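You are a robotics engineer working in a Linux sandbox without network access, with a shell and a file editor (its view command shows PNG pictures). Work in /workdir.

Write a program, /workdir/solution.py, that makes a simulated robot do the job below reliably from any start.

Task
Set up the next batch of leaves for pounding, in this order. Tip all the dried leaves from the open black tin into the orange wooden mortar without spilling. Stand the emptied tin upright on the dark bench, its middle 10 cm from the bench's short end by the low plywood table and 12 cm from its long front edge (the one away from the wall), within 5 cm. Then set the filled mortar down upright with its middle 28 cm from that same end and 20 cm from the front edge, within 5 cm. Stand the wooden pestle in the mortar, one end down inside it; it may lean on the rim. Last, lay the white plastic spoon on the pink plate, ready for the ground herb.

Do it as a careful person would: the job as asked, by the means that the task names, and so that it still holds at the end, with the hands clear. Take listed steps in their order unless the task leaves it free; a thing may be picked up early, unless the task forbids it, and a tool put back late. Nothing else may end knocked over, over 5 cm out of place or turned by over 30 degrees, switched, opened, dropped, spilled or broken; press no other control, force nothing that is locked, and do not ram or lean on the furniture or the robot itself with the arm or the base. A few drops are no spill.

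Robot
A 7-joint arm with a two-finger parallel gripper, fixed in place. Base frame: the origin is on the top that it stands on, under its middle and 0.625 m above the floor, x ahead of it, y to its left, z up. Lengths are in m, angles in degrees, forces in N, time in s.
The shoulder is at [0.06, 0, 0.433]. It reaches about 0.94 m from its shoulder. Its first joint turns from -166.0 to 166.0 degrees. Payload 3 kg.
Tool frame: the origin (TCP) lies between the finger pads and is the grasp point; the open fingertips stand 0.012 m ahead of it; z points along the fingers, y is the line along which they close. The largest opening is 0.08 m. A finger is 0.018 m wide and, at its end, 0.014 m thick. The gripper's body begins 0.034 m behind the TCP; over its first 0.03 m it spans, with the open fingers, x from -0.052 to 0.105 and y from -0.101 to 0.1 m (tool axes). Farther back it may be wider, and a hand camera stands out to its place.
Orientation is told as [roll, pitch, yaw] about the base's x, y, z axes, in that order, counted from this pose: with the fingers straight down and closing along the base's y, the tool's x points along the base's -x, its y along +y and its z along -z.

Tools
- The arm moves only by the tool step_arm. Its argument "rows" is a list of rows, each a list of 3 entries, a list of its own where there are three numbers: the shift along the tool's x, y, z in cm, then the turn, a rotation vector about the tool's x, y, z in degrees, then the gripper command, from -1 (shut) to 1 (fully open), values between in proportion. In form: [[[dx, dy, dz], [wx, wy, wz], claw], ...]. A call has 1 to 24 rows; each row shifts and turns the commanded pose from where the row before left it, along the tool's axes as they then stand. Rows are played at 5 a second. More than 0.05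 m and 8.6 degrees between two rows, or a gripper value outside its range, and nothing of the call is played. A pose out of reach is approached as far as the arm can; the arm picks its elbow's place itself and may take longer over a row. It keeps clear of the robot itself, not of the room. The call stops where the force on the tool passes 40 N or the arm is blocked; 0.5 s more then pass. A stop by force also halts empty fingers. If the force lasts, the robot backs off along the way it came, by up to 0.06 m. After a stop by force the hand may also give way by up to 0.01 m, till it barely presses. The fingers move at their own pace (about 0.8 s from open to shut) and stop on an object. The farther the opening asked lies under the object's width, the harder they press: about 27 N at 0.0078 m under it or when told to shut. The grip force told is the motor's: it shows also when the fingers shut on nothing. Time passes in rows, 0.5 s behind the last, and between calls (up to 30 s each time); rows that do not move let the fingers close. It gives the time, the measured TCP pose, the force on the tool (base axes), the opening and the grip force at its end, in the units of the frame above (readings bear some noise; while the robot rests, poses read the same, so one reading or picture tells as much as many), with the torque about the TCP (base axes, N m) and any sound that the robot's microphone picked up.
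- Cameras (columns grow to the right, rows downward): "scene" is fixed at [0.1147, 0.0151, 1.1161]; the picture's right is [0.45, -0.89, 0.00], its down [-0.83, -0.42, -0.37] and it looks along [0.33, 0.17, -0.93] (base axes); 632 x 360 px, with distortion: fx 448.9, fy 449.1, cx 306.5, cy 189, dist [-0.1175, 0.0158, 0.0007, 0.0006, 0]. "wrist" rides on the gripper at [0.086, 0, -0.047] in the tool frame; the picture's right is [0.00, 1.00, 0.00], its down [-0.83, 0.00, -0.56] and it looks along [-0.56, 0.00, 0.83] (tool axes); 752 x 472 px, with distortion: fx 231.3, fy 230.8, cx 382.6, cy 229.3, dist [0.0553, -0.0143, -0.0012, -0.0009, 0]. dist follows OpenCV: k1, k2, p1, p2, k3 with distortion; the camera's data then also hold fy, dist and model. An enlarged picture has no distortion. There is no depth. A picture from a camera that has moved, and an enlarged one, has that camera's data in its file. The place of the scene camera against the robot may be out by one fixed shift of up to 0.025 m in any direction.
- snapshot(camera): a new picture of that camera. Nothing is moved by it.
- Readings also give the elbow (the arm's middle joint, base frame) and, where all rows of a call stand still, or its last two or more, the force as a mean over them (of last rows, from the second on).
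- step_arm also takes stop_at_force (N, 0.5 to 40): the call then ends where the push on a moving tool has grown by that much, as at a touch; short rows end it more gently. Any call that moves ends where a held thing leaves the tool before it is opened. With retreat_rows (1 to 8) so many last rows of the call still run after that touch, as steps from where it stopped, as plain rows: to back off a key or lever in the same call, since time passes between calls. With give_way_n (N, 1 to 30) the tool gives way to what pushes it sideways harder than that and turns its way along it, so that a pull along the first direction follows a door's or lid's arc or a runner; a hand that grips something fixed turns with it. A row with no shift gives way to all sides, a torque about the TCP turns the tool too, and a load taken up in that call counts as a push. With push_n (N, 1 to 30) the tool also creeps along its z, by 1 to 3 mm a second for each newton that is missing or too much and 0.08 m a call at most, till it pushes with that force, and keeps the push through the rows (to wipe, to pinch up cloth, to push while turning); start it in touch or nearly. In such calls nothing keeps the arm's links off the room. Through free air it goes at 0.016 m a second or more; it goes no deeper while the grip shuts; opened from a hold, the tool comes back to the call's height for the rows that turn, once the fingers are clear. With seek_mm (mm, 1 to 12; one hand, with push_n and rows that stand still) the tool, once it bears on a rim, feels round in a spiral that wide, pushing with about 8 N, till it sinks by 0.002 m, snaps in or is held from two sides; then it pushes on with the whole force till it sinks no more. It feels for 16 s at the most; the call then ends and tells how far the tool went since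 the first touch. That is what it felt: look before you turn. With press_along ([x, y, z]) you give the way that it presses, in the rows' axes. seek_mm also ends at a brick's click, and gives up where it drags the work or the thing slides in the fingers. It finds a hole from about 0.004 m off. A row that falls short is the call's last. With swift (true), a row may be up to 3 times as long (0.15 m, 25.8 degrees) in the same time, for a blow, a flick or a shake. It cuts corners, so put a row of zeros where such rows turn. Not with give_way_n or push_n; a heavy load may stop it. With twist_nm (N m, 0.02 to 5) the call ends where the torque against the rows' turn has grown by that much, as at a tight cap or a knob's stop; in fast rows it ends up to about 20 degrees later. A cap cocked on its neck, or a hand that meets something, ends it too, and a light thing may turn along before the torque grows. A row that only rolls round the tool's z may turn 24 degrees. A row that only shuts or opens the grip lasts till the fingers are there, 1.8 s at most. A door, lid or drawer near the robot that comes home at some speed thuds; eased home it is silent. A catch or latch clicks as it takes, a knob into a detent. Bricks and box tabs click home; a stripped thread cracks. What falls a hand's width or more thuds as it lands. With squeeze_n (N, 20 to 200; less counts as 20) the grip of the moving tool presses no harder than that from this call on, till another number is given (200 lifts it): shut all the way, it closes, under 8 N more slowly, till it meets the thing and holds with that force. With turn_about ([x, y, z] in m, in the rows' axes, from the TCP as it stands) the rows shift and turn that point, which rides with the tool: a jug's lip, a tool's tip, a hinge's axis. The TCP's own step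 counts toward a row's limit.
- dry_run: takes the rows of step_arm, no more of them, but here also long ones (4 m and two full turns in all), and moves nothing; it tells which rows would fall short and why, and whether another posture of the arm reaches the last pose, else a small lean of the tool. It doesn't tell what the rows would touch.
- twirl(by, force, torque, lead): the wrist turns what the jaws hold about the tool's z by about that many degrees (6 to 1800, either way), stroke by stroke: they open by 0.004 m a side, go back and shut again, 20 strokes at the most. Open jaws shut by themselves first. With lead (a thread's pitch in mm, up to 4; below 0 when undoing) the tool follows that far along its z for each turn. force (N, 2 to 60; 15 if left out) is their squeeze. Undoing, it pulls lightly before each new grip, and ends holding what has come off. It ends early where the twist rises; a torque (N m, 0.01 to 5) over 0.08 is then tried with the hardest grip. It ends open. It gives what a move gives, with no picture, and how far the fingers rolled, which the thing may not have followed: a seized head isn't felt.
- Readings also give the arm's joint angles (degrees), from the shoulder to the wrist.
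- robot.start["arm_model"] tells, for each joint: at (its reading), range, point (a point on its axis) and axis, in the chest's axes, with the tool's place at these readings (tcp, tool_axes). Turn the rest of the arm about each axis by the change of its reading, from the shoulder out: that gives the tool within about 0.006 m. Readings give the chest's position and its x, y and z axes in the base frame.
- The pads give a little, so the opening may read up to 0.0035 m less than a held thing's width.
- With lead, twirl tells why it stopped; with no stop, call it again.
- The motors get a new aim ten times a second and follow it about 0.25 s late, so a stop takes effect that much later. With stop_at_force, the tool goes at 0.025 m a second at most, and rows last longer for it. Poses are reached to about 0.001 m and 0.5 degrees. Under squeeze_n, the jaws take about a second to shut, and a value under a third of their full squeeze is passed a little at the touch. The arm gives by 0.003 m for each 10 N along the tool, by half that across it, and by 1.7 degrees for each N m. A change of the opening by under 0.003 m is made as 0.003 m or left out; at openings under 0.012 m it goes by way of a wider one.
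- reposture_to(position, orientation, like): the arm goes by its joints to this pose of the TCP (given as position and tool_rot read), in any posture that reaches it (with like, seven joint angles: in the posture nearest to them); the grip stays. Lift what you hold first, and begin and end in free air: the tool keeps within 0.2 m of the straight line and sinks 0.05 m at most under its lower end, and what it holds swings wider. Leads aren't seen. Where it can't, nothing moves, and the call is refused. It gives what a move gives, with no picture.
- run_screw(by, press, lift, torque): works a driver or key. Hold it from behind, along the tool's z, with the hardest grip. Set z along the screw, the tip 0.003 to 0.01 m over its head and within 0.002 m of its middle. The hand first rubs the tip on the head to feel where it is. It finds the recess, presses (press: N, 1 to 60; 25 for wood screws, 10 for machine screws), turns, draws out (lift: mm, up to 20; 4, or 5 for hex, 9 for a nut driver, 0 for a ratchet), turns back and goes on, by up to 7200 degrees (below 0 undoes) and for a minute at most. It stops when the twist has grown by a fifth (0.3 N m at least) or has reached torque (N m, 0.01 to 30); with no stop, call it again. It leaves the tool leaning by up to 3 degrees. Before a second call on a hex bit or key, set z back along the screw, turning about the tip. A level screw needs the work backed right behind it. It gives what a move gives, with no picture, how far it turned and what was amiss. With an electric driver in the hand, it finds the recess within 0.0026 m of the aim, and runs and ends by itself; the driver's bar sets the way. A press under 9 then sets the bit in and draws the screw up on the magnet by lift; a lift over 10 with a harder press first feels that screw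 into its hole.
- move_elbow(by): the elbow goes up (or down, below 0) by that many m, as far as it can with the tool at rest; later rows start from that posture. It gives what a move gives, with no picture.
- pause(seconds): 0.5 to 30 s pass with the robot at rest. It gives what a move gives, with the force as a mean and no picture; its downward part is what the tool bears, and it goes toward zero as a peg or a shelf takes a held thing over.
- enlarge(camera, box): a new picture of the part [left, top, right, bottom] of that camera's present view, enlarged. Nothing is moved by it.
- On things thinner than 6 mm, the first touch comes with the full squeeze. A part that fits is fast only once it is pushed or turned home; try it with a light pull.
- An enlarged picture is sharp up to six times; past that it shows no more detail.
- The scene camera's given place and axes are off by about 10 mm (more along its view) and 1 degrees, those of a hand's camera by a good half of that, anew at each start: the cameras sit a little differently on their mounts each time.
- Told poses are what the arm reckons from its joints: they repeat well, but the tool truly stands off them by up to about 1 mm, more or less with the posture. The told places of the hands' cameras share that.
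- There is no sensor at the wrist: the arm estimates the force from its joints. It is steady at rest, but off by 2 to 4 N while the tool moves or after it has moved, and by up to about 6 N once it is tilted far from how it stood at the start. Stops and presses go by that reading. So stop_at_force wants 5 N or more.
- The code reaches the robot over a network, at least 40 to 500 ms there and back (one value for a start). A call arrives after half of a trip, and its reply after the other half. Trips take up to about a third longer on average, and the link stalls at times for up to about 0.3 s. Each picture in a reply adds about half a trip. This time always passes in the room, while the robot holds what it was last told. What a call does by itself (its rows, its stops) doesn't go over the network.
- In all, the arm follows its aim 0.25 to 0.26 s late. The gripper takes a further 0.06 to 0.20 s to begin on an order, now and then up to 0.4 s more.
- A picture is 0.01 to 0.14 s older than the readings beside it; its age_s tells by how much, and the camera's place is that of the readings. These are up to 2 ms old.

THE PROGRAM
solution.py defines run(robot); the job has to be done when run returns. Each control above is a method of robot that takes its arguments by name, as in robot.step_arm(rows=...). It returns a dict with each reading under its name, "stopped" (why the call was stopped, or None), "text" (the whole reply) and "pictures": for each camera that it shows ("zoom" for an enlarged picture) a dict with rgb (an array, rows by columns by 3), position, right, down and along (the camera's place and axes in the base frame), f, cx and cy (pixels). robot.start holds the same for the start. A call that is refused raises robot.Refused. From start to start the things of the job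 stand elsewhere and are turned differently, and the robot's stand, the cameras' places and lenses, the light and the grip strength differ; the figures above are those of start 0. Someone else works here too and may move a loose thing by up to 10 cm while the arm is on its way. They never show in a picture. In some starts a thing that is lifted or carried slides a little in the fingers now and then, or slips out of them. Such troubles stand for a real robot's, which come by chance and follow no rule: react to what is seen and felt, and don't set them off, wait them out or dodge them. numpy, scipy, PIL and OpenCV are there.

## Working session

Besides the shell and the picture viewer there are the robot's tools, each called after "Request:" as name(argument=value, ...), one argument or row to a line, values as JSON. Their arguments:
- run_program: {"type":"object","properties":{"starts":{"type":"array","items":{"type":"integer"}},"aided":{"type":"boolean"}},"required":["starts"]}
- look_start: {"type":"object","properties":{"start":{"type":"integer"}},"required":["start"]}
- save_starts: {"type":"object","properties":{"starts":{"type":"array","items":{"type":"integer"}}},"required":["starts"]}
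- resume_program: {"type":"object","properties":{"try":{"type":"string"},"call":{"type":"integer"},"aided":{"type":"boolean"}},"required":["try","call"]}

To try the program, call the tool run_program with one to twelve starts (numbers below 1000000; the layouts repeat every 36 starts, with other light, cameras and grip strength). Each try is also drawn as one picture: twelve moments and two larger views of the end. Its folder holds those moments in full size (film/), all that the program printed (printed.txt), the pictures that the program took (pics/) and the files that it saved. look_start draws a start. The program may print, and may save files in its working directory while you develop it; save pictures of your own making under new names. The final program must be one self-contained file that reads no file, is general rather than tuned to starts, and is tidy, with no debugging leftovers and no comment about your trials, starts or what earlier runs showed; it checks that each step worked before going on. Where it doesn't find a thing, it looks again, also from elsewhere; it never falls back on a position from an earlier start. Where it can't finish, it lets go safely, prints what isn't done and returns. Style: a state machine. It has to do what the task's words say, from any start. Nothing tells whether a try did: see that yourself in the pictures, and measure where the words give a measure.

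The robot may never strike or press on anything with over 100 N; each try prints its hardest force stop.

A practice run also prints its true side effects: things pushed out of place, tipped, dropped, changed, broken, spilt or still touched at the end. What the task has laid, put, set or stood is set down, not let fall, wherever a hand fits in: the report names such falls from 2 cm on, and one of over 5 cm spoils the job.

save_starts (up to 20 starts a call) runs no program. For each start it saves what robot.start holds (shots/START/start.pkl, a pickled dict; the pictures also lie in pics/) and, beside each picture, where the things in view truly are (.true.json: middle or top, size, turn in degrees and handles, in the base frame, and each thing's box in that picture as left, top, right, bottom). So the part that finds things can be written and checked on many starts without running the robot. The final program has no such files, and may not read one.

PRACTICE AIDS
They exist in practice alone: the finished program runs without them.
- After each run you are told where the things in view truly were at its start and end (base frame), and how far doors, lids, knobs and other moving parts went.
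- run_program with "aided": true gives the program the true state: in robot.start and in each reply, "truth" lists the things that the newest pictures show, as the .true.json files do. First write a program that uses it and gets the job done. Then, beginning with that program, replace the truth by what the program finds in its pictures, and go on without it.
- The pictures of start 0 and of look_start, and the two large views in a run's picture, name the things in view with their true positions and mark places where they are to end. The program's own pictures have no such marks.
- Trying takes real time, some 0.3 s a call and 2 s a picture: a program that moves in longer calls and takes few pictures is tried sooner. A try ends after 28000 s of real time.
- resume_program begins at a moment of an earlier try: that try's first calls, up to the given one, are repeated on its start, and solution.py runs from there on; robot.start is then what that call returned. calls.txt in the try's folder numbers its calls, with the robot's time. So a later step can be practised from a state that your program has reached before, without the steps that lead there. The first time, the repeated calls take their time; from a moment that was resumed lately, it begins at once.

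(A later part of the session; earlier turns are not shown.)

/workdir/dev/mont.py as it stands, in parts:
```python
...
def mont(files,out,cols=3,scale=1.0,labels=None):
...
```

```bash
cd /workdir && cat src/20_kin.py src/30_arm.py src/60_moves.py
```

```text
# ---------------------------------------------------------------- the arm's model and the room

def row_of_balls(first, last, count, radius):
    return [[*point, radius] for point in np.linspace(first, last, count)]


# The hand as balls (x, y, z, radius in the tool frame): body, flange, camera, its stick, the box opposite.
HAND = np.array(row_of_balls([0, -0.085, -0.05], [0, 0.085, -0.05], 9, 0.021)
                + row_of_balls([0, -0.08, -0.082], [0, 0.08, -0.082], 7, 0.027)
                + row_of_balls([0, 0, -0.145], [0, 0, -0.25], 3, 0.052)
                + [[0.045, 0.05, -0.13, 0.03], [0.091, 0, -0.055, 0.019], [0.06, 0, -0.07, 0.012]]
                + row_of_balls([-0.04, 0, -0.052], [-0.04, 0, -0.068], 2, 0.019))


class Kinematics:
    """The arm's joints, worked out for many postures at once."""

    def __init__(self, start):
        model = start["arm_model"]
        chest = frame(start["chest position"], np.transpose(start["chest axes"]))
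        self.at = np.radians(model["at"])
        self.low, self.high = np.radians(model["range"]).T
        self.points = carry_points(chest, model["point"])
        self.axes = np.array(model["axis"]) @ chest[:3, :3].T
        self.axes /= np.linalg.norm(self.axes, axis=1, keepdims=True)
        self.tool = chest @ frame(model["tcp"], np.transpose(model["tool_axes"]))

    def forward(self, joints):
        """Tool poses, and a point on and the direction of each joint's axis."""
        link = np.tile(np.eye(4), (len(joints), 1, 1))
        step = link.copy()
        points, axes = [], []
        for k, (point, axis) in enumerate(zip(self.points, self.axes)):
            points.append(link[:, :3, :3] @ point + link[:, :3, 3])
            axes.append(link[:, :3, :3] @ axis)
            cross = np.cross(np.eye(3), axis)
            angle = (joints[:, k] - self.at[k])[:, None, None]
            step[:, :3, :3] = np.eye(3) + np.sin(angle) * cross + (1 - np.cos(angle)) * (cross @ cross)
            step[:, :3, 3] = point - step[:, :3, :3] @ point
            link = link @ step
        return link @ self.tool, np.stack(points, 1), np.stack(axes, 1)

    def solve(self, joints, goals, rounds):
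        """The postures that reach the goals with the least motion, and how far they miss."""
        for _ in range(rounds):
            tool, points, axes = self.forward(joints)
            spin = Rotation.from_matrix(goals[:, :3, :3] @ tool[:, :3, :3].transpose(0, 2, 1)).as_rotvec()
            error = np.concatenate([goals[:, :3, 3] - tool[:, :3, 3], spin], 1)
            miss = np.abs(error).max(1)
            rates = np.concatenate([np.cross(axes, tool[:, None, :3, 3] - points), axes], 2)
            step = (rates @ np.linalg.solve(rates.transpose(0, 2, 1) @ rates + 1e-4 * np.eye(6), error[..., None]))[..., 0]
            step /= np.maximum(1.0, np.abs(step).max(1, keepdims=True) / 0.4)
            joints = np.clip(joints + step, self.low, self.high)
        return joints, miss

    def balls(self, joints):
        """Centres and radii of balls that cover the arm's links and the hand."""
        tool, points, axes = self.forward(joints)
        shoulder, upper, elbow, wrist = (points[:, k] for k in (1, 2, 3, 4))
        links = np.stack([(shoulder + upper) / 2, upper, elbow + 0.045 * axes[:, 3], elbow - 0.045 * axes[:, 3],
                          0.65 * elbow + 0.35 * wrist, 0.35 * elbow + 0.65 * wrist,
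                          wrist + 0.045 * axes[:, 5], wrist - 0.045 * axes[:, 5]], 1)
        return links, np.array([0.07, 0.07, 0.07, 0.07, 0.08, 0.085, 0.06, 0.06]), hand_balls(tool)


def hand_balls(tools):
    return HAND[:, :3] @ tools[:, :3, :3].transpose(0, 2, 1) + tools[:, None, :3, 3]


def outside(excess):
    """The signed distance to a solid, given how far a point is past each of its faces."""
    excess = np.stack(np.broadcast_arrays(*excess), -1)
    return np.linalg.norm(np.maximum(excess, 0), axis=-1) + np.minimum(excess.max(-1), 0)


def from_post(points, foot, radius, height):
    return outside([np.linalg.norm(points[..., :2] - foot[:2], axis=-1) - radius, points[..., 2] - foot[2] - height])


def from_rod(points, rod, length, radius):
    """The rod runs from its frame's origin along its z."""
    local = (points - rod[:3, 3]) @ rod[:3, :3]
    local[..., 2] -= np.clip(local[..., 2], 0, length)
    return np.linalg.norm(local, axis=-1) - radius


def from_tin(points, tin):
    local = (points - tin[:3, 3]) @ tin[:3, :3]
    flat = outside([np.abs(local[..., k]) - (TIN_HALF - TIN_CORNER) for k in (0, 1)]) - TIN_CORNER
    return outside([flat, local[..., 2] - TIN_HEIGHT])


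class Room:
    """What the arm has to keep clear of. The bench's frame has its origin on the top, at the corner of
    the short end and the front edge, x along the bench and y out of its front."""

    def __init__(self, bench=None, tin=None, mortar=None, pestle=None):
        self.bench, self.tin, self.mortar, self.pestle = bench, tin, mortar, pestle

    def from_things(self, points):
        gaps = [np.full(points.shape[:-1], 1.0)]
        if self.tin is not None:
            gaps.append(from_tin(points, self.tin))
        if self.mortar is not None:
            gaps.append(from_post(points, self.mortar[:3, 3], MORTAR_RADIUS, MORTAR_HEIGHT))
        if self.pestle is not None:
            gaps.append(from_rod(points, self.pestle, PESTLE_LENGTH, PESTLE_RADIUS + 0.01))
        return np.min(gaps, 0)

    def from_furniture(self, points, clutter):
        gaps = [from_post(points, POLE, 0.035, 3.0)]
        if self.bench is not None:
            x, y, z = np.moveaxis((points - self.bench[:3, 3]) @ self.bench[:3, :3], -1, 0)
            gaps += [outside([-x, y, z]), y + WALL_BEHIND_FRONT]
            if clutter:
                gaps.append(outside([-x, y + CLUTTER_BEHIND_FRONT, z - CLUTTER_HEIGHT]))
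        return np.min(gaps, 0)

    def clearance(self, links, radii, hand):
        """The least gap of each posture; the hand may come three times as near as the links."""
        link_gaps = np.minimum(self.from_things(links), self.from_furniture(links, True)) - radii
        link_gaps[:, -2:] = np.minimum(link_gaps[:, -2:], from_post(links[:, -2:], TRUNK, 0.1, 0.5) - radii[-2:])
        hand_gaps = np.min([self.from_things(hand), self.from_furniture(hand, False),
                            from_post(hand, TRUNK, 0.12, 0.5)], 0) - HAND[:, 3]
        return np.minimum(link_gaps.min(1), 3 * hand_gaps.min(1))


class Planner:
    """Plays tool paths through on the model and marks them: 1 is comfortable, under 0 is not to be driven."""

    def __init__(self, kinematics):
        self.kinematics = kinematics

    def play(self, joints, paths, rooms):
        """Marks and efforts of paths (one for each posture); rooms holds a room for each pose."""
        kin = self.kinematics
        marks = np.full(len(joints), 1.0)
        effort = np.zeros(len(joints))
        joints = joints.copy()
        for k, room in enumerate(rooms):
            live = np.flatnonzero(marks > -0.5)
            if not len(live):
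                break
            moved, miss = kin.solve(joints[live], paths[live, k], 3)
            stride = np.degrees(np.abs(moved - joints[live]).max(1))
            margin = np.degrees(np.minimum(moved - kin.low, kin.high - moved).min(1))
            marks[live] = np.min([marks[live], (margin - 1) / 14, room.clearance(*kin.balls(moved)) / 0.05,
                                  (40 - stride) / 15, np.where(miss < 0.004, 1.0, -1.0)], 0)
            effort[live] += stride / 5000 + np.abs(moved[:, 2]) / (4 * len(rooms))
            joints[live] = moved
        return marks, effort

    def joint_way(self, first, last, room):
        """The least gap on the straight way between two postures."""
        return room.clearance(*self.kinematics.balls(np.linspace(first, last, 25)[1:])).min()

    def postures(self, pose):
        """Postures for this pose, with the elbow swung to either side by degrees."""
        kin = self.kinematics
        toward, yaw = bearing(pose[:3, 3] - TRUNK), bearing(-pose[:3, 0] + pose[:3, 2])
        roll = wrap(toward - yaw + 45) - 45
        seeds = np.radians([[toward + side, -10, -side, 130, 0, 60, roll] for side in range(-90, 91, 18)])
        joints, miss = kin.solve(np.clip(seeds, kin.low, kin.high), np.tile(pose, (len(seeds), 1, 1)), 25)
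        return joints[miss < 1e-3]

    def choose(self, paths, rooms, joints=None, handicaps=None):
        """The best of the paths: its number, mark and first posture (any, unless joints is given)."""
        found = {}
        starts, numbers = [], []
        for number, path in enumerate(paths):
            key = path[0].round(4).tobytes()
            if key not in found:
                found[key] = self.postures(path[0]) if joints is None else [joints]
            starts += list(found[key])
            numbers += [number] * len(found[key])
        if not starts:
            return 0, -1.0, None
        marks, efforts = self.play(np.array(starts), np.array(paths)[numbers], rooms)
        if handicaps is not None:
            efforts += np.array(handicaps)[numbers]
        best = int(np.argmax(np.where(marks > 0.1, marks - efforts, marks - 9)))
        return numbers[best], marks[best], starts[best]


# ---------------------------------------------------------------- moving the arm

class Trouble(Exception):
    """A step did not go as it should."""


class Arm:
    def __init__(self, robot):
        self.robot = robot
        self.claw = 1.0
        self.read(robot.start)

    def read(self, reply):
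        axes = Rotation.from_euler("xyz", reply["tool_rot"], degrees=True).as_matrix() @ FINGERS_DOWN
        self.pose = frame(reply["position"], axes)
        self.joints = np.radians(reply["joint angles"])
        self.force = np.array(reply["wrist_force"])
        self.gap = reply["finger_gap"]
        self.stopped = reply["stopped"]

    def row(self, first, last):
        step = np.linalg.inv(first) @ last
        spin = Rotation.from_matrix(step[:3, :3]).as_rotvec(degrees=True)
        return [(100 * step[:3, 3]).tolist(), spin.tolist(), self.claw]

    def follow(self, path, stride=0.04, twist=8.0, **options):
        """Go through the poses, by at most stride (m) and twist (degrees) a row. False if it was stopped."""
        path = [self.pose, *path]
        gaps = np.array([pose_gap(a, b) for a, b in zip(path, path[1:])])
        times = np.r_[0, np.cumsum(np.maximum(gaps[:, 0] / stride, gaps[:, 1] / twist) + 1e-6)]
        count = int(np.ceil(times[-1]))
        poses = [path[0]]
        for moment in (np.arange(count) + 0.5) * times[-1] / count:
            k = np.searchsorted(times, moment) - 1
            poses.append(blend(path[k], path[k + 1], (moment - times[k]) / (times[k + 1] - times[k])))
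        poses.append(path[-1])
        rows = [self.row(a, b) for a, b in zip(poses, poses[1:])]
        for first in range(0, len(rows), 24):
            self.read(self.robot.step_arm(rows=rows[first:first + 24], **options))
            if self.stopped:
                return False
        return True

    def go(self, path, **options):
        """Follow a path that should be free, and see that its end is reached."""
        if not self.follow(path, **options):
            raise Trouble(f"the arm was stopped: {self.stopped}")
        distance, angle = pose_gap(self.pose, path[-1])
        if distance > 0.01 or angle > 4:
            raise Trouble("the arm fell short of a pose")

    def reposture(self, pose, joints):
        angles = Rotation.from_matrix(pose[:3, :3] @ FINGERS_DOWN).as_euler("xyz", degrees=True)
        self.read(self.robot.reposture_to(position=pose[:3, 3].tolist(), orientation=angles.tolist(),
                                          like=np.degrees(joints).tolist()))

    def set_gap(self, gap, **options):
        self.claw = float(np.clip(gap / 0.04 - 1, -1, 1))
        self.read(self.robot.step_arm(rows=[[[0, 0, 0], [0, 0, 0], self.claw]] * 2, **options))


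# ---------------------------------------------------------------- grips and paths

# The tin's and the mortar's frames lie under their middles; the spoon's too, with x toward its bowl.
# The pestle's frame lies in its thick end, with z along it.
TIN_GRIP = tool_pose([0.018 - TIN_HALF, 0, TIN_HEIGHT - 0.028], lean=60)
TIN_LIP = np.array([0.0332, -0.0332, TIN_HEIGHT])
MORTAR_SAG = 4.5
PESTLE_LEAN = 17.0


def pouring(mortar, toward, tilt):
    """The tin's pose when it is tilted over a corner, with that lip just short of the mortar's middle."""
    axes = turn(UP, toward + 45) @ turn(heading(45), tilt)
    lift = np.interp(tilt, [0, 30, 60, 90, 130, 150], [0.135, 0.115, 0.066, 0.011, 0.010, 0.015])
    lip = mortar[:3, 3] + (MORTAR_HEIGHT + lift) * UP - 0.02 * heading(toward)
    return frame(lip - axes @ TIN_LIP, axes)


def backed(pose, distance):
    return pose @ frame([0, 0, -distance])


def raised(pose, height):
    return shifted(pose, height * UP)


def turned(pose, axis, degrees, about):
    """The pose turned about an axis through a point."""
    spin = turn(axis, degrees)
    return frame(about + spin @ (pose[:3, 3] - about), spin @ pose[:3, :3])


def mortar_grips():
    return [upright([0, 0, 0], place) @ tool_pose([0.055, 0, MORTAR_HEIGHT - 0.022], side)
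            for place in range(0, 360, 30) for side in (90, -90)]


def pestle_grip(slant):
    return tool_pose([0, 0, 0.14], lean=90 - slant) @ upright([0, 0, 0], 180)


def leaning_pestle(mortar, toward, lean):
    return frame(mortar[:3, 3] + MORTAR_FLOOR * UP, turn(heading(toward + 90), lean))


def spoon_grips():
    """Grips on the spoon with the fingertips on the bench, and how much each is second best."""
    grips, handicaps = [], []
    for along, handicap in ((0.0, 0.0), (-0.022, 0.1), (-0.045, 0.25), (0.042, 0.3)):
        for side in (0, 180):
            for lean in (0, 15, -15, 30, -30, 45):
                height = 0.012 * np.cos(np.radians(lean)) + 0.007 * abs(np.sin(np.radians(lean)))
                grips.append(tool_pose([along, 0, height], side, lean))
                handicaps.append(handicap + abs(lean) / 120)
    return grips, handicaps


def spoon_line(spoon):
    """Balls (centres, radii) that cover the spoon."""
    along = np.linspace(-0.063, 0.052, 11)
    return carry_points(spoon, np.outer(along, [1, 0, 0])), np.where(along > 0.02, 0.016, 0.006)


def choose_spots(bench, spoon):
    """Where to stand the tin and the mortar: as near their goals as leaves room to take the spoon later.
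    Also tells whether there is such room."""
    shifts = np.array([np.zeros(3)] + [reach * heading(way) for reach in (0.01, 0.02, 0.028) for way in range(0, 360, 30)])
    grips, handicaps = spoon_grips()
    hands = hand_balls(spoon @ np.array(grips))
    line, widths = spoon_line(spoon)
    spots, gaps = [], []
    for goal, radius in ((TIN_GOAL, TIN_REACH), (MORTAR_GOAL, MORTAR_RADIUS)):
        spots.append(carry_points(bench, goal + shifts))
        gaps.append(np.array([np.minimum((from_post(hands, spot, radius, TIN_HEIGHT) - HAND[:, 3]).min(1),
                                         (from_post(line, spot, radius, TIN_HEIGHT) - widths).min() + 0.006)
                              for spot in spots[-1]]))
    gap = np.minimum(gaps[0][:, None], gaps[1][None])
    off = np.linalg.norm(shifts, axis=1)
    rank = np.minimum(gap, 0.02) / 0.012 - handicaps - (off[:, None, None] ** 2 + off[None, :, None] ** 2) / 0.04 ** 2
    tin, mortar, grip = np.unravel_index(np.argmax(rank), rank.shape)
    return spots[0][tin], spots[1][mortar], gap[tin, mortar, grip] > 0.006
```

```bash
cd /workdir && cat dev/job0.py dev/spy.py dev/show.py
```

```text
SURVEY = [([0.47, 0.22, 0.52], 0, -10), ([0.50, 0.28, 0.44], 90, -34), ([0.56, 0.14, 0.42], 170, -10), ([0.50,0.10,0.42], 90, 15),
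          ([0.50, 0.30, 0.44], -60, -10), ([0.56, 0.22, 0.42], 0, -55), ([0.36, 0.40, 0.44], 0, -20), ([0.62, 0.34, 0.44], 40, 0)]
NAMES=dict(tin='dried leaf tin',mortar='wooden mortar',pestle='wooden pestle',spoon='plastic spoon',plate='pink plate')
class Job:
    def __init__(self, robot):
        self.robot=robot; self.arm=Arm(robot); self.kin=Kinematics(robot.start); self.planner=Planner(self.kin)
        self.bench=self.tin=self.mortar=self.standing=None
    def room(self,**without):
        return Room(**{**dict(bench=self.bench,tin=self.tin,mortar=self.mortar,pestle=self.standing),**without})
    def snap(self,tag,pts=None):
        self.robot.tag=tag
        if pts is None: self.pic=self.robot.snapshot(camera='wrist')['pictures']['wrist']; return
        self.pic=p=self.robot.snapshot(camera='wrist')['pictures']['wrist']
        c=(pts-p['position'])@np.array([p['right'],p['down'],p['along']]).T; uv=c[:,:2]/c[:,2:]*p['f']+[p['cx'],p['cy']]
        a=np.clip(uv.min(0),0,[752,472]).astype(int); b=np.clip(uv.max(0),0,[752,472]).astype(int)
        self.robot.tag=tag+'z'; self.robot.enlarge(camera='wrist',box=[*a.tolist(),*b.tolist()])
    def true(self,n):
        t=self.robot.truth[NAMES[n]]
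        if n=='pestle':
            ax=-heading(t['yaw']); return frame(np.array(t['centre'])-ax*.097,np.c_[-UP,np.cross(ax,-UP),ax])
        return upright([*t['centre'][:2],.124],t['yaw'])
    def travel(self,pose,joints):
        arm,room=self.arm,self.room()
        for rise in (0,0.1,0.2):
            first=self.kin.solve(arm.joints[None],raised(arm.pose,rise)[None],12)[0][0]
            for drop in (0,0.1,0.2):
                last=self.kin.solve(joints[None],raised(pose,drop)[None],12)[0][0]
                if self.planner.joint_way(first,last,room)>0.04: break
            else: continue
            break
        else: raise Trouble('no way')
        if rise: arm.go([raised(arm.pose,rise)])
        pieces=int(np.ceil(np.degrees(np.abs(last-first)[:6].max())/60+1e-6))
        for q in np.linspace(first,last,pieces+1)[1:]: arm.reposture(self.kin.forward(q[None])[0][0],q)
        arm.go([pose])
    def look_at(self,point,height):
        poses=[]
        for yaw in range(-90,181,30):
            p=tool_pose([0,0,0],yaw,-20); poses.append([shifted(p,point+height*UP-carry_points(p,[.086,0,-.047]))])
        n,m,q=self.planner.choose(poses,[self.room()],handicaps=[pose_gap(self.arm.pose,p[0])[1]/900 for p in poses])
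        self.travel(poses[n][0],q)
    def locate(self,n,z,r,height):
        c=self.true(n)[:3,3]*[1,1,0]+UP*(.124+z)
        if n=='pestle': c=carry_points(self.true(n),[0,0,.097])
        self.look_at(c,height); self.snap('look_'+n,c+r*np.array([heading(a) for a in range(0,360,30)])); return self.true(n)
    def same(self,n,pose):
        if np.linalg.norm(self.true(n)[:3,3]-pose[:3,3])>.006: raise Trouble(n+' moved')
    def plan(self,paths,rooms,joints=None,handicaps=None):
        n,m,q=self.planner.choose(paths,rooms,joints,handicaps); print('plan',n,round(m,2))
        if m<=0: raise Trouble('no plan')
        return n,q
    def held(self):
        if self.arm.gap<.002: raise Trouble('lost')
    def survey(self):
        for p,yaw,lean in SURVEY:
            pose=tool_pose(p,yaw,lean); n,q=self.plan([[pose]],[self.room(bench=upright([.25,.575,.124]))]); self.travel(pose,q); self.snap('survey')
        self.bench=upright([.25,.575,.124]); self.tin=self.true('tin'); self.mortar=self.true('mortar'); self.spoon=self.true('spoon')
        return self.do_tin
    def do_tin(self):
        arm=self.arm
        self.mortar=self.locate('mortar',.111,.08,.24); self.tin=self.locate('tin',.113,.065,.22)
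        paths=[];info=[]
        for k in range(4):
            tin=self.tin@upright([0,0,0],90*k); g=tin@TIN_GRIP; pre=backed(g,.06); hi=raised(pre,.12); up=raised(g,.14)
            for az in range(60,181,15):
                po=[pouring(self.mortar,az,t)@TIN_GRIP for t in range(0,151,15)]
                dy=az+45-(wrap(bearing(tin[:3,0])-100)+100)
                paths.append([hi]+between(hi,pre,2)+[g]+between(g,up,2)+swing(up,po[0],dy,10)+po[1:]); info.append(az)
        n,q=self.plan(paths,[self.room()]*2+[self.room(tin=None)]*14+[self.room(tin=None,mortar=None)]*10); path=paths[n]; az=info[n]
        self.travel(path[0],q); arm.go(path[1:3]); self.snap('pre_tin'); self.same('tin',self.tin)
        arm.go([backed(path[3],.025)],stride=.01); self.snap('near_tin'); self.same('tin',self.tin)
        arm.go(path[3:4],stride=.01); arm.set_gap(0); self.snap('grip_tin'); self.held()
        arm.go(path[4:6],stride=.025); self.snap('up_tin'); self.held()
        arm.go(path[6:16],stride=.03,twist=6); self.snap('p0'); self.mortar=self.true('mortar')
        for a,b in ((5,56),(60,101),(105,151)):
            arm.go([pouring(self.mortar,az,t)@TIN_GRIP for t in range(a,b,5)],twist=5 if b<105 else 2.2); self.snap('p%d'%(b-1)); self.held(); self.mortar=self.true('mortar')
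        arm.go([pouring(self.mortar,az,t)@TIN_GRIP for t in range(145,-1,-5)],twist=7); self.snap('back')
        self.spots=choose_spots(self.bench,self.true('spoon')); paths=[]
        for dy in range(-180,41,20):
            g=upright(self.spots[0],az+45+dy)@TIN_GRIP; up=raised(g,.14); pre=backed(g,.06)
            paths.append(swing(arm.pose,up,dy,10)+between(up,g,3)+[pre,raised(pre,.12)])
        n,q=self.plan(paths,[self.room(tin=None)]*15,arm.joints); path=paths[n]
        arm.go(path[:11]+[raised(path[12],.025)]); self.snap('over_tin'); self.held()
        arm.follow([raised(path[12],-.01)],stride=.004,stop_at_force=6)
        arm.set_gap(.08); arm.go(path[13:],stride=.02); self.tin=self.true('tin')
        self.tin=self.locate('tin',.113,.065,.22)
        return self.do_mortar
    def do_mortar(self):
        arm=self.arm; self.mortar=self.locate('mortar',.111,.08,.24); paths=[]; grips=mortar_grips()
        M=upright(self.mortar[:3,3])
        for G in grips:
            g=M@G; up=raised(g,.055); dn=upright(self.spots[1])@G
            paths.append([raised(g,.12),raised(g,.06),g,up]+between(up,raised(dn,.055),4)+[dn,raised(dn,.12)])
        n,q=self.plan(paths,[self.room(mortar=None)]*10); path=paths[n]; out=grips[n][:3,3]*[1,1,0]/.055
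        self.travel(path[0],q); arm.set_gap(.05); self.snap('hi_mortar'); arm.go([raised(path[2],.045)]); self.snap('pre_mortar'); self.same('mortar',M)
        arm.go(path[2:3],stride=.015); arm.set_gap(0); self.snap('grip_mortar')
        level=lambda p: turned(p,np.cross(UP,out),MORTAR_SAG,p[:3,3])
        arm.go([level(path[3])],stride=.012); self.snap('up_mortar'); self.held(); print(self.robot.truth['wooden mortar'])
        arm.go([level(p) for p in path[4:8]],stride=.025); self.snap('over_mortar'); self.held()
        arm.go([raised(level(path[8]),.025)],stride=.015)
        arm.follow([raised(level(path[8]),-.01)],stride=.005,stop_at_force=10); print(self.robot.truth['wooden mortar'])
        arm.set_gap(.04); arm.go([backed(arm.pose,.05)]+path[9:],stride=.02); self.mortar=self.true('mortar')
        self.mortar=self.locate('mortar',.111,.08,.24)
        return self.do_pestle
    def do_pestle(self):
        arm=self.arm; lying=self.locate('pestle',.016,.115,.28); paths=[];info=[]; M=self.mortar
        for slant in (20,10):
            G=pestle_grip(slant); g=lying@G; hi=raised(g,.26)
            for dy in range(-260,261,20):
                yaw=bearing(lying[:3,2])+dy
                over=upright(M[:3,3]+UP*.135,yaw)@G; dn=upright(M[:3,3]+UP*MORTAR_FLOOR,yaw)@G
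                le=turned(dn,heading(yaw+90),PESTLE_LEAN,M[:3,3]+UP*MORTAR_FLOOR); back=backed(le,.07)
                paths.append([raised(g,.16),raised(g,.07),g]+between(g,hi,3)+swing(hi,over,dy,14)+between(over,dn,2)+[le,back,raised(back,.1)]); info.append((slant,yaw,G))
        n,q=self.plan(paths,[self.room()]*25,handicaps=[(20-i[0])/50+abs(wrap(i[1]))/300 for i in info]); path=paths[n]; slant,yaw,G=info[n]; print(slant,yaw)
        self.travel(path[0],q); arm.set_gap(.06); self.snap('hi_pestle'); arm.go([raised(path[2],.05)]); self.snap('pre_pestle'); self.same('pestle',lying)
        arm.go(path[2:3],stride=.015); arm.set_gap(0); self.snap('grip_pestle')
        arm.go(path[3:6],stride=.025); self.snap('up_pestle'); self.held(); arm.go(path[6:20],stride=.03); self.snap('over_pestle'); self.held(); self.same('mortar',M)
        arm.go([raised(path[21],.05)],stride=.015); arm.follow([raised(path[21],-.005)],stride=.005,stop_at_force=8); self.snap('down_pestle')
        foot=(arm.pose@np.linalg.inv(G))[:3,3]; print('foot',foot-M[:3,3])
        arm.follow([turned(raised(arm.pose,.002),heading(yaw+90),PESTLE_LEAN,foot)],stride=.005,twist=2,stop_at_force=6); print(self.robot.truth['wooden pestle'])
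        arm.set_gap(.08); arm.go(path[23:],stride=.02); self.snap('left_pestle')
        self.standing=leaning_pestle(M,yaw,24)
        self.look_at(M[:3,3]+UP*.111,.33); self.snap('look_standing',M[:3,3]+UP*.15+.11*np.array([heading(a) for a in range(0,360,30)]))
        return self.do_spoon
    def do_spoon(self):
        arm=self.arm; plate=self.locate('plate',.02,.14,.33); sp=self.locate('spoon',0,.09,.33); paths=[];hs=[]
        spot=plate[:3,3]+[0,.025,.006]
        for G,h in zip(*spoon_grips()):
            g=sp@G; hi=raised(g,.24)
            for end in (0,180):
              for extra in (-360,0,360):
                dy=wrap(end-bearing(sp[:3,0]))+extra
                if abs(dy)>230: continue
                dn=upright(spot,end)@G
                paths.append([hi,raised(g,.12),raised(g,.06),g,raised(g,.12),hi]+swing(hi,raised(dn,.2),dy,8)+between(raised(dn,.2),dn,2)); hs.append(h)
        n,q=self.plan(paths,[self.room()]*16,handicaps=hs); path=paths[n]; print(hs[n])
        self.travel(path[0],q); arm.set_gap(.05); arm.go([raised(path[3],.05)]); self.snap('pre_spoon'); self.same('spoon',sp)
        arm.go([raised(path[3],.01)],stride=.015)
        arm.follow([raised(path[3],-.005)],stride=.003,stop_at_force=5); arm.go([raised(arm.pose,.001)]); arm.set_gap(0); self.snap('grip_spoon'); self.held()
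        arm.go(path[4:6],stride=.025); self.snap('up_spoon'); self.held(); arm.go(path[6:15]); self.snap('over_spoon'); self.held(); arm.go([raised(path[15],.02)])
        arm.follow([raised(path[15],-.01)],stride=.003,stop_at_force=5); arm.set_gap(.05); arm.go([raised(arm.pose,.2)]); self.locate('plate',.02,.14,.33)
def run(robot):
    import sys; out=sys.stdout; sys.stdout=open('dev.txt','w')
    robot=Spy(robot); job=Job(robot); state=job.survey; fails=0
    try:
        while state and fails<3:
            print('STATE',state.__name__)
            try: state=state()
            except (Trouble,robot.Refused) as e:
                print('TROUBLE',e); fails+=1; job.snap('trouble')
                if job.arm.claw==-1 and job.arm.gap>.002: break
                job.arm.set_gap(.08); job.arm.follow([backed(job.arm.pose,.03),raised(backed(job.arm.pose,.03),.12)])
    finally: robot.save(); sys.stdout.close(); sys.stdout=out

# ---- dev only
import pickle,os,time
class Spy:
    def __init__(s,r):
        s.r=r; s.start=r.start; s.Refused=r.Refused; s.log=[]; s.last=r.start; s.truth={}; s.n=0; s.rel={}; s.tag=''; s.see(r.start)
    def see(s,o):
        for t in o.get('truth',[]):
            n=t['name']; old=s.truth.get(n); s.truth[n]=t
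            if old and n in ('dried leaf tin','wooden mortar','wooden pestle','plastic spoon','pink plate'):
                l=o if 'position' in o else s.last
                d=np.array(t['centre'])-old['centre']
                R=Rotation.from_euler('xyz',l['tool_rot'],degrees=True).as_matrix()@np.diag([-1.,1,-1]); rel=(t['centre']-np.array(l['position']))@R
                if np.linalg.norm(d)>.0025 and np.linalg.norm(rel-s.rel.get(n,9))>.0025: print('   !! #%d'%(s.n),n,old['centre'],'->',t['centre'],'yaw',t['yaw'],'tilt',t['tilt'],'rel',rel.round(3),'was',np.round(s.rel.get(n,9),3))
                s.rel[n]=rel
    def __getattr__(s,name):
        def call(**kw):
            s.n+=1
            try: o=getattr(s.r,name)(**kw)
            except s.Refused as e: print('   #%d %s REFUSED %s'%(s.n,name,e)); raise
            s.see(o)
            if 'position' in o:
                s.last=o
                extra=[l for l in o['text'].split('\n') if l.split(':')[0] not in ('clock','position','tool_rot','wrist_force','torque','finger_gap','grasp_force','joint angles','elbow','chest position','chest axes',"joints allow a turn about the tool's z of")]
                print('   #%d %s%s t%.0f p%s F%s T%s gap %.4f/%.0f q%s %s'%(s.n,name[:4],len(kw.get('rows',[])) or '',o['clock'],o['position'],o['wrist_force'],o['torque'],o['finger_gap'],o['grasp_force'],[round(x) for x in o['joint angles']],' | '.join(extra)))
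            for c,p in o.get('pictures',{}).items():
                p=dict(p); p['rgb']=cv2.imencode('.png',p['rgb'])[1]
                s.log.append(dict(n=s.n,tag=s.tag,cam=kw.get('camera'),kind=c,pic=p,last={k:v for k,v in s.last.items() if k not in('pictures','truth','text')},truth=o.get('truth')))
            return o
        return call
    def save(s): pickle.dump(s.log,open('log.pkl','wb'))
import pickle,cv2,sys,numpy as np
sys.path.insert(0,'/workdir/dev'); from mont import mont
def load(run):
    import glob
    L=pickle.load(open(glob.glob(f'/workdir/runs/{int(run):03d}_*/log.pkl')[0],'rb'))
    for l in L: l['pic']['rgb']=cv2.imdecode(l['pic']['rgb'],1)
    return L
if __name__=='__main__':
    L=load(sys.argv[1]); cols=int(sys.argv[2]); sc=float(sys.argv[3]); sel=sys.argv[4:]
    if sel: L=[l for l in L if str(l['n']) in sel or l['tag'] in sel or l['cam'] in sel]
    mont([l['pic']['rgb'][:,:,::-1] for l in L],'/workdir/dev/m1.png',cols,sc,['%d %s'%(l['n'],l['tag']) for l in L])
```

```bash
cd /workdir && for s in 5 29 7 19 23 11 34 6; do echo "=== $s"; grep -E '!!|TROUBLE|REFUSED' runs/008_start$s/dev.txt | cut -c1-190 | awk '{print}' | head -60; done > /tmp/o.txt; wc /tmp/o.txt; grep -v 'tilt 9\|tilt 1[0-9][0-9]\|tilt 5[0-9]' /tmp/o.txt | cut -c1-175 | head -150
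```

```text
  34  594 3527 /tmp/o.txt
=== 5
   !! #78 wooden mortar [0.376, 0.154, 0.181] -> [0.378, 0.156, 0.181] yaw -179.0 tilt 0 rel [0.    0.052 0.033] was [-0.     0.055  0.033]
   !! #80 wooden mortar [0.378, 0.156, 0.181] -> [0.377, 0.156, 0.233] yaw -179.0 tilt 2 rel [0.    0.05  0.038] was [0.    0.052 0.033]
   !! #114 wooden pestle [0.533, 0.405, 0.247] -> [0.537, 0.41, 0.241] yaw -98.0 tilt 62 rel [-0.042  0.003  0.023] was [-0.04  -0.     0.015]
=== 29
   !! #78 wooden mortar [0.377, 0.155, 0.181] -> [0.378, 0.156, 0.233] yaw -180.0 tilt 1 rel [-0.    -0.05   0.037] was [-0.001 -0.052  0.033]
   !! #80 wooden mortar [0.378, 0.156, 0.233] -> [0.532, 0.376, 0.229] yaw -179.0 tilt 1 rel [-0.    -0.05   0.043] was [-0.    -0.05   0.037]
=== 7
   !! #80 wooden mortar [0.377, 0.156, 0.181] -> [0.378, 0.156, 0.233] yaw -179.0 tilt 2 rel [ 0.    -0.049  0.037] was [ 0.    -0.051  0.034]
TROUBLE the arm fell short of a pose
=== 19
   !! #47 dried leaf tin [0.644, 0.472, 0.319] -> [0.521, 0.154, 0.308] yaw 120.0 tilt 3 rel [ 0.02  -0.     0.032] was [0.016 0.    0.031]
   !! #60 dried leaf tin [0.346, 0.457, 0.183] -> [0.343, 0.459, 0.181] yaw 60.0 tilt 0 rel [ 0.016 -0.     0.04 ] was [0.016 0.    0.036]
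   !! #80 wooden mortar [0.456, 0.17, 0.181] -> [0.457, 0.171, 0.233] yaw 88.0 tilt 1 rel [-0.     0.05   0.037] was [0.    0.053 0.034]
   !! #114 wooden pestle [0.543, 0.405, 0.247] -> [0.544, 0.41, 0.244] yaw -91.0 tilt 67 rel [-0.04   0.     0.021] was [-0.041 -0.     0.015]
=== 23
   !! #80 wooden mortar [0.377, 0.156, 0.181] -> [0.377, 0.157, 0.234] yaw -180.0 tilt 1 rel [-0.     0.049  0.036] was [-0.     0.052  0.033]
   !! #114 wooden pestle [0.554, 0.362, 0.246] -> [0.559, 0.357, 0.244] yaw 149.0 tilt 67 rel [-0.038  0.001  0.021] was [-0.041 -0.     0.014]
=== 11
   !! #79 wooden mortar [0.376, 0.154, 0.181] -> [0.377, 0.157, 0.181] yaw 179.0 tilt 0 rel [-0.    -0.052  0.033] was [-0.001 -0.056  0.031]
   !! #81 wooden mortar [0.377, 0.157, 0.181] -> [0.377, 0.156, 0.235] yaw 180.0 tilt 1 rel [-0.001 -0.05   0.036] was [-0.    -0.052  0.033]
   !! #115 wooden pestle [0.533, 0.406, 0.246] -> [0.537, 0.411, 0.243] yaw -94.0 tilt 65 rel [-0.041  0.003  0.021] was [-0.041 -0.     0.015]
=== 34
   !! #80 wooden mortar [0.377, 0.155, 0.181] -> [0.377, 0.157, 0.234] yaw -180.0 tilt 2 rel [-0.     0.05   0.037] was [-0.     0.052  0.033]
   !! #114 wooden pestle [0.534, 0.407, 0.247] -> [0.537, 0.41, 0.241] yaw -97.0 tilt 62 rel [-0.044  0.002  0.021] was [-0.041 -0.     0.016]
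TROUBLE the arm fell short of a pose
=== 6
   !! #80 wooden mortar [0.377, 0.155, 0.181] -> [0.377, 0.156, 0.233] yaw -179.0 tilt 1 rel [0.    0.05  0.038] was [0.001 0.052 0.033]
   !! #114 wooden pestle [0.538, 0.415, 0.246] -> [0.538, 0.419, 0.24] yaw -92.0 tilt 61 rel [-0.043 -0.     0.021] was [-0.041 -0.     0.015]
```

```bash
cd /workdir && cat dev/ba.py dev/mont.py dev/mock.py dev/base.py; cat shots/0/pics/*wrist.true.json | head -60; ls runs/008_start5 runs/008_start5/film | head -40
```

```text
import numpy as np, cv2, pickle, sys, time
from scipy.spatial.transform import Rotation as Rot
from scipy.optimize import least_squares
def camR(p):
    R=np.array([p['right'],p['down'],p['along']]).T
    u,_,v=np.linalg.svd(R); return u@v
def norm_pts(p,uv):
    K=np.array([[p['f'],0,p['cx']],[0,p.get('fy',p['f']),p['cy']],[0,0,1]])
    return cv2.undistortPointsIter(np.float64(uv).reshape(-1,1,2),K,np.array(p.get('dist',np.zeros(5))),None,None,(3,30,1e-9)).reshape(-1,2)
def calib(pics,verbose=True):
    sift=cv2.SIFT_create(3000,contrastThreshold=0.02)
    F=[]
    for p in pics:
        g=cv2.cvtColor(p['rgb'],cv2.COLOR_RGB2GRAY)
        k,d=sift.detectAndCompute(g,None)
        uv=np.array([x.pt for x in k])-0.25
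        n=norm_pts(p,uv); r=np.c_[n,np.ones(len(n))]; r/=np.linalg.norm(r,axis=1)[:,None]
        F.append((r,d,uv))
    Rs=np.array([camR(p) for p in pics]); Cs=np.array([p['position'] for p in pics])
    I=[];J=[];A=[];B=[]
    bf=cv2.BFMatcher()
    for i in range(len(pics)):
        for j in range(i):
            m=[(a.queryIdx,a.trainIdx) for a,b in bf.knnMatch(F[i][1],F[j][1],k=2) if a.distance<0.75*b.distance]
            m=np.array(m).reshape(-1,2)
            keep=np.linalg.norm(F[i][2][m[:,0]]-F[j][2][m[:,1]],axis=1)>4
            m=m[keep]
            I+=[i]*len(m);J+=[j]*len(m);A.append(F[i][0][m[:,0]]);B.append(F[j][0][m[:,1]])
    I=np.array(I);J=np.array(J);A=np.vstack(A);B=np.vstack(B)
    def res(x):
        R=Rs@Rot.from_rotvec(x[:3]).as_matrix(); C=Cs+Rs@x[3:6]
        a=np.einsum('nij,nj->ni',R[I],A); b=np.einsum('nij,nj->ni',R[J],B); t=C[J]-C[I]
        na=np.cross(t,a); nb=np.cross(t,b)
        return 231*np.sum(na*b,1)/np.sqrt(np.sum(na*na,1)+np.sum(nb*nb,1))
    x=np.zeros(6)
    for s in (5,2,1,.5,.4):
        keep=np.abs(res(x))<4*s
        r=least_squares(lambda x:np.r_[res(x)[keep],x[:3]/0.02*.3,x[3:]/0.01*.3],x,loss='cauchy',f_scale=s,x_scale=.01); x=r.x
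    if verbose: print(len(I),keep.sum(),'rms',np.std(res(x)[keep]).round(3),'rot',np.degrees(x[:3]).round(2),'t mm',(x[3:]*1000).round(2),'sd',(np.sqrt(np.diag(np.linalg.inv(r.jac.T@r.jac)))*.3*np.r_[[57.3]*3,[1000]*3]).round(2))
    return x
if __name__=='__main__':
    L=pickle.load(open(sys.argv[1],'rb'))
    pics=[l['o']['pictures']['wrist'] for l in L if 'wrist' in l['o']['pictures']]
    t=time.time(); calib(pics[:8]); print(time.time()-t)
    calib([pics[i] for i in (0,5,6,7)]);calib([pics[i] for i in (1,2,5,7)]);calib([pics[i] for i in (3,4,6,7)]);calib([pics[i] for i in (0,5,6)])
import sys,cv2,numpy as np
def mont(files,out,cols=3,scale=1.0,labels=None):
    ims=[cv2.imread(f) if isinstance(f,str) else f for f in files]
    ims=[cv2.resize(i,None,fx=scale,fy=scale,interpolation=cv2.INTER_AREA if scale<1 else cv2.INTER_CUBIC) for i in ims]
    h=max(i.shape[0] for i in ims); w=max(i.shape[1] for i in ims)
    rows=(len(ims)+cols-1)//cols
    M=np.zeros((rows*h,cols*w,3),np.uint8)
    for k,i in enumerate(ims):
        i=i.copy()
        if labels: cv2.putText(i,str(labels[k]),(4,18),0,0.6,(0,0,255),2)
        M[k//cols*h:k//cols*h+i.shape[0],k%cols*w:k%cols*w+i.shape[1]]=i
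    cv2.imwrite(out,M)
if __name__=='__main__':
    mont(sys.argv[4:],sys.argv[1],int(sys.argv[2]),float(sys.argv[3]),[f.split('/')[-1][:-4] for f in sys.argv[4:]])
# kinematic stand-in for the robot: no pictures, no physics; things follow the shut hand
import pickle,json,numpy as np,sys
class Mock:
    class Refused(Exception): pass
    def __init__(s,n,ns):
        s.ns=ns; s.start=pickle.load(open(f'/workdir/shots/{n}/start.pkl','rb')); s.K=ns['Kinematics'](s.start); s.q=s.K.at.copy(); s.gap=.08; s.t=0
        s.T={t['name']:t for c in ('scene','wrist') for t in json.load(open(f'/workdir/shots/{n}/pics/000_{c}.true.json'))['things']}
        s.start['truth']=list(s.T.values()); s.held=None
    def pose(s): return s.K.forward(s.q[None])[0][0]
    def reply(s):
        P=s.pose(); ns=s.ns
        if s.held: s.T[s.held[0]]={**s.T[s.held[0]],'centre':list(ns['carry_points'](P,s.held[1]).round(4))}
        return {'position':P[:3,3].round(4).tolist(),'tool_rot':ns['Rotation'].from_matrix(P[:3,:3]@ns['FINGERS_DOWN']).as_euler('xyz',degrees=True).tolist(),'joint angles':np.degrees(s.q).tolist(),'wrist_force':[0,0,0],'torque':[0,0,0],'finger_gap':s.gap,'grasp_force':0,'stopped':None,'text':'','clock':s.t,'truth':list(s.T.values())}
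    def step_arm(s,rows,**kw):
        ns=s.ns; P=s.pose(); assert len(rows)<=24
        for d,w,c in rows:
            assert np.linalg.norm(d)<=5 and np.linalg.norm(w)<=8.6
            P=P@ns['frame'](np.array(d)/100,ns['Rotation'].from_rotvec(w,degrees=True).as_matrix()); s.q=s.K.solve(s.q[None],P[None],4)[0][0]; s.t+=.2
        if c==-1 and not s.held:
            n=min(('dried leaf tin','wooden mortar','wooden pestle','plastic spoon'),key=lambda n:np.linalg.norm(s.T[n]['centre']-P[:3,3])); s.held=(n,ns['carry_points'](np.linalg.inv(P),s.T[n]['centre'])); s.gap=.02
        if c>-1: s.held=None; s.gap=(c+1)*.04
        return s.reply()
    def reposture_to(s,position,orientation,like): s.q=np.radians(like); s.t+=3; return s.reply()
    def snapshot(s,camera):
        P=s.pose(); R=P[:3,:3]
        return {'pictures':{'wrist':dict(rgb=np.zeros((4,4,3),np.uint8),position=P[:3,3]+R@[.086,0,-.047],right=R[:,1],down=R@[-.83,0,-.56],along=R@[-.56,0,.83],f=231,cx=382,cy=229)}}
    def enlarge(s,camera,box): return s.snapshot(camera)
if __name__=='__main__':
    import os,time; os.chdir('/tmp'); ns={}; exec(open('/workdir/solution.py').read(),ns)
    for n in map(int,sys.argv[1:]):
        t=time.time(); ns['run'](Mock(n,ns)); L=open('dev.txt').read().split('\n')
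        print(n,'%.0fs'%(time.time()-t),[l.split()[-1] if l.startswith('plan') else l for l in L if l.startswith(('TROUBLE','plan'))][8:])
import numpy as np, pickle, time
from scipy.spatial.transform import Rotation as Rot
R0=np.diag([-1.,1,-1])
def rpy(r,p,y): return Rot.from_euler('xyz',[r,p,y],degrees=True).as_matrix()@R0
class Arm:
    def __init__(s,robot):
        s.r=robot; s.claw=1.0; s.take(robot.start); s.log=[]
    def take(s,o):
        if 'position' in o:
            s.o=o; s.p=np.array(o['position']); s.R=rpy(*o['tool_rot'])
        return o
    def rows(s,p0,Ra,p,R,v=0.045,w=8.0):
        rv=Rot.from_matrix(Ra.T@R).as_rotvec()
        n=int(max(1,np.ceil(np.linalg.norm(p-p0)/v),np.ceil(np.degrees(np.linalg.norm(rv))/w)))
        out=[];Rc=Ra
        for i in range(n):
            out.append([(Rc.T@(p-p0)/n*100).tolist(),np.degrees(rv/n).tolist(),s.claw]); Rc=Rc@Rot.from_rotvec(rv/n).as_matrix()
        return out
    def move(s,p,R=None,v=0.045,w=8.0,**kw):
        p=np.array(p,float); R=s.R if R is None else R
        rows=s.rows(s.p,s.R,p,R,v,w)
        for i in range(0,len(rows),24):
            o=s.take(s.r.step_arm(rows=rows[i:i+24],**kw))
            if o['stopped']: break
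        print('move',np.round(p,3),'err mm',np.round((s.p-p)*1000,1),'deg %.2f'%np.degrees(Rot.from_matrix(s.R.T@R).magnitude()),'q',o['joint angles'],'F',o['wrist_force'],'t',o['clock'],o['stopped'],list(o.get('pictures',{})))
        return o
    def grip(s,c,**kw):
        s.claw=c
        o=s.take(s.r.step_arm(rows=[[[0,0,0],[0,0,0],c]],**kw)); print('grip',o['finger_gap'],o['grasp_force']); return o
    def snap(s,cam='wrist',box=None,tag=''):
        o=s.r.snapshot(camera=cam) if box is None else s.r.enlarge(camera=cam,box=box)
        s.log.append(dict(tag=tag,o=o,p=s.p.copy(),R=s.R.copy(),q=s.o['joint angles'],gap=s.o['finger_gap'])); return o
    def save(s): pickle.dump(s.log,open('log.pkl','wb'))
{"time_s": 0.0, "things": [{"name": "dried leaf tin", "centre": [0.433, 0.366, 0.181], "size": [0.074, 0.074, 0.113], "yaw": -26.0, "tilt": 0, "foot_top_z": [0.124, 0.237], "box": [328, 242, 373, 307]}, {"name": "wooden mortar", "centre": [0.376, 0.154, 0.181], "size": [0.123, 0.121, 0.111], "yaw": 180.0, "tilt": 0, "foot_top_z": [0.125, 0.236], "box": [198, 220, 283, 295]}, {"name": "bench front strip", "top": [0.88, 0.445, 0.124], "size": [1.2, 0.25], "yaw": 180.0}, {"name": "wooden pestle", "centre": [0.577, 0.137, 0.141], "size": [0.194, 0.035, 0.035], "yaw": -74.0, "tilt": 9, "foot_top_z": [0.121, 0.162], "box": [238, 288, 308, 314]}, {"name": "mortar", "top": [0.376, 0.154, 0.151], "size": [0.064, 0.064], "yaw": 180.0}, {"name": "plastic spoon", "centre": [0.325, 0.301, 0.126], "size": [0.135, 0.03, 0.009], "yaw": -84.0, "tilt": 4, "foot_top_z": [0.117, 0.135], "box": [290, 216, 352, 229]}, {"name": "pink plate", "centre": [0.55, -0.075, 0.136], "size": [0.226, 0.226, 0.022], "yaw": 173.0, "tilt": 0, "foot_top_z": [0.125, 0.147], "box": [130, 263, 235, 324]}]}runs/008_start5:
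calls.txt
dev.txt
film
film.png
log.pkl
pics
printed.txt
solution.py

runs/008_start5/film:
00_0s.png
01_22s.png
02_34s.png
03_50s.png
04_70s.png
05_88s.png
06_100s.png
07_119s.png
08_143s.png
09_171s.png
10_190s.png
11_215s.png
```

```bash
cd /workdir && cat > dev/show.py <<'E'
import pickle,cv2,sys,glob,numpy as np
sys.path.insert(0,'/workdir/dev'); from mont import mont
def load(run):
    """run: '8_5' (run 8, start 5) or '8'"""
    r,_,s=str(run).partition('_')
    L=pickle.load(open(glob.glob(f'/workdir/runs/{int(r):03d}_start{s or "*"}/log.pkl')[0],'rb'))
    for l in L: l['pic']['rgb']=cv2.imdecode(l['pic']['rgb'],1)
    return L
if __name__=='__main__':
    cols=int(sys.argv[2]); sc=float(sys.argv[3]); sel=sys.argv[4:]; ims=[];labs=[]
    for run in sys.argv[1].split(','):
        L=load(run)
        if sel: L=[l for l in L if str(l['n']) in sel or l['tag'] in sel or l['cam'] in sel]
        ims+=[l['pic']['rgb'][:,:,::-1] for l in L]; labs+=['%s #%d %s'%(run,l['n'],l['tag']) for l in L]
    mont(ims,'/workdir/dev/m1.png',cols,sc,labs)
E
python dev/show.py 8_5 3 0.8 survey look_mortar
```

```text
(no output)
```

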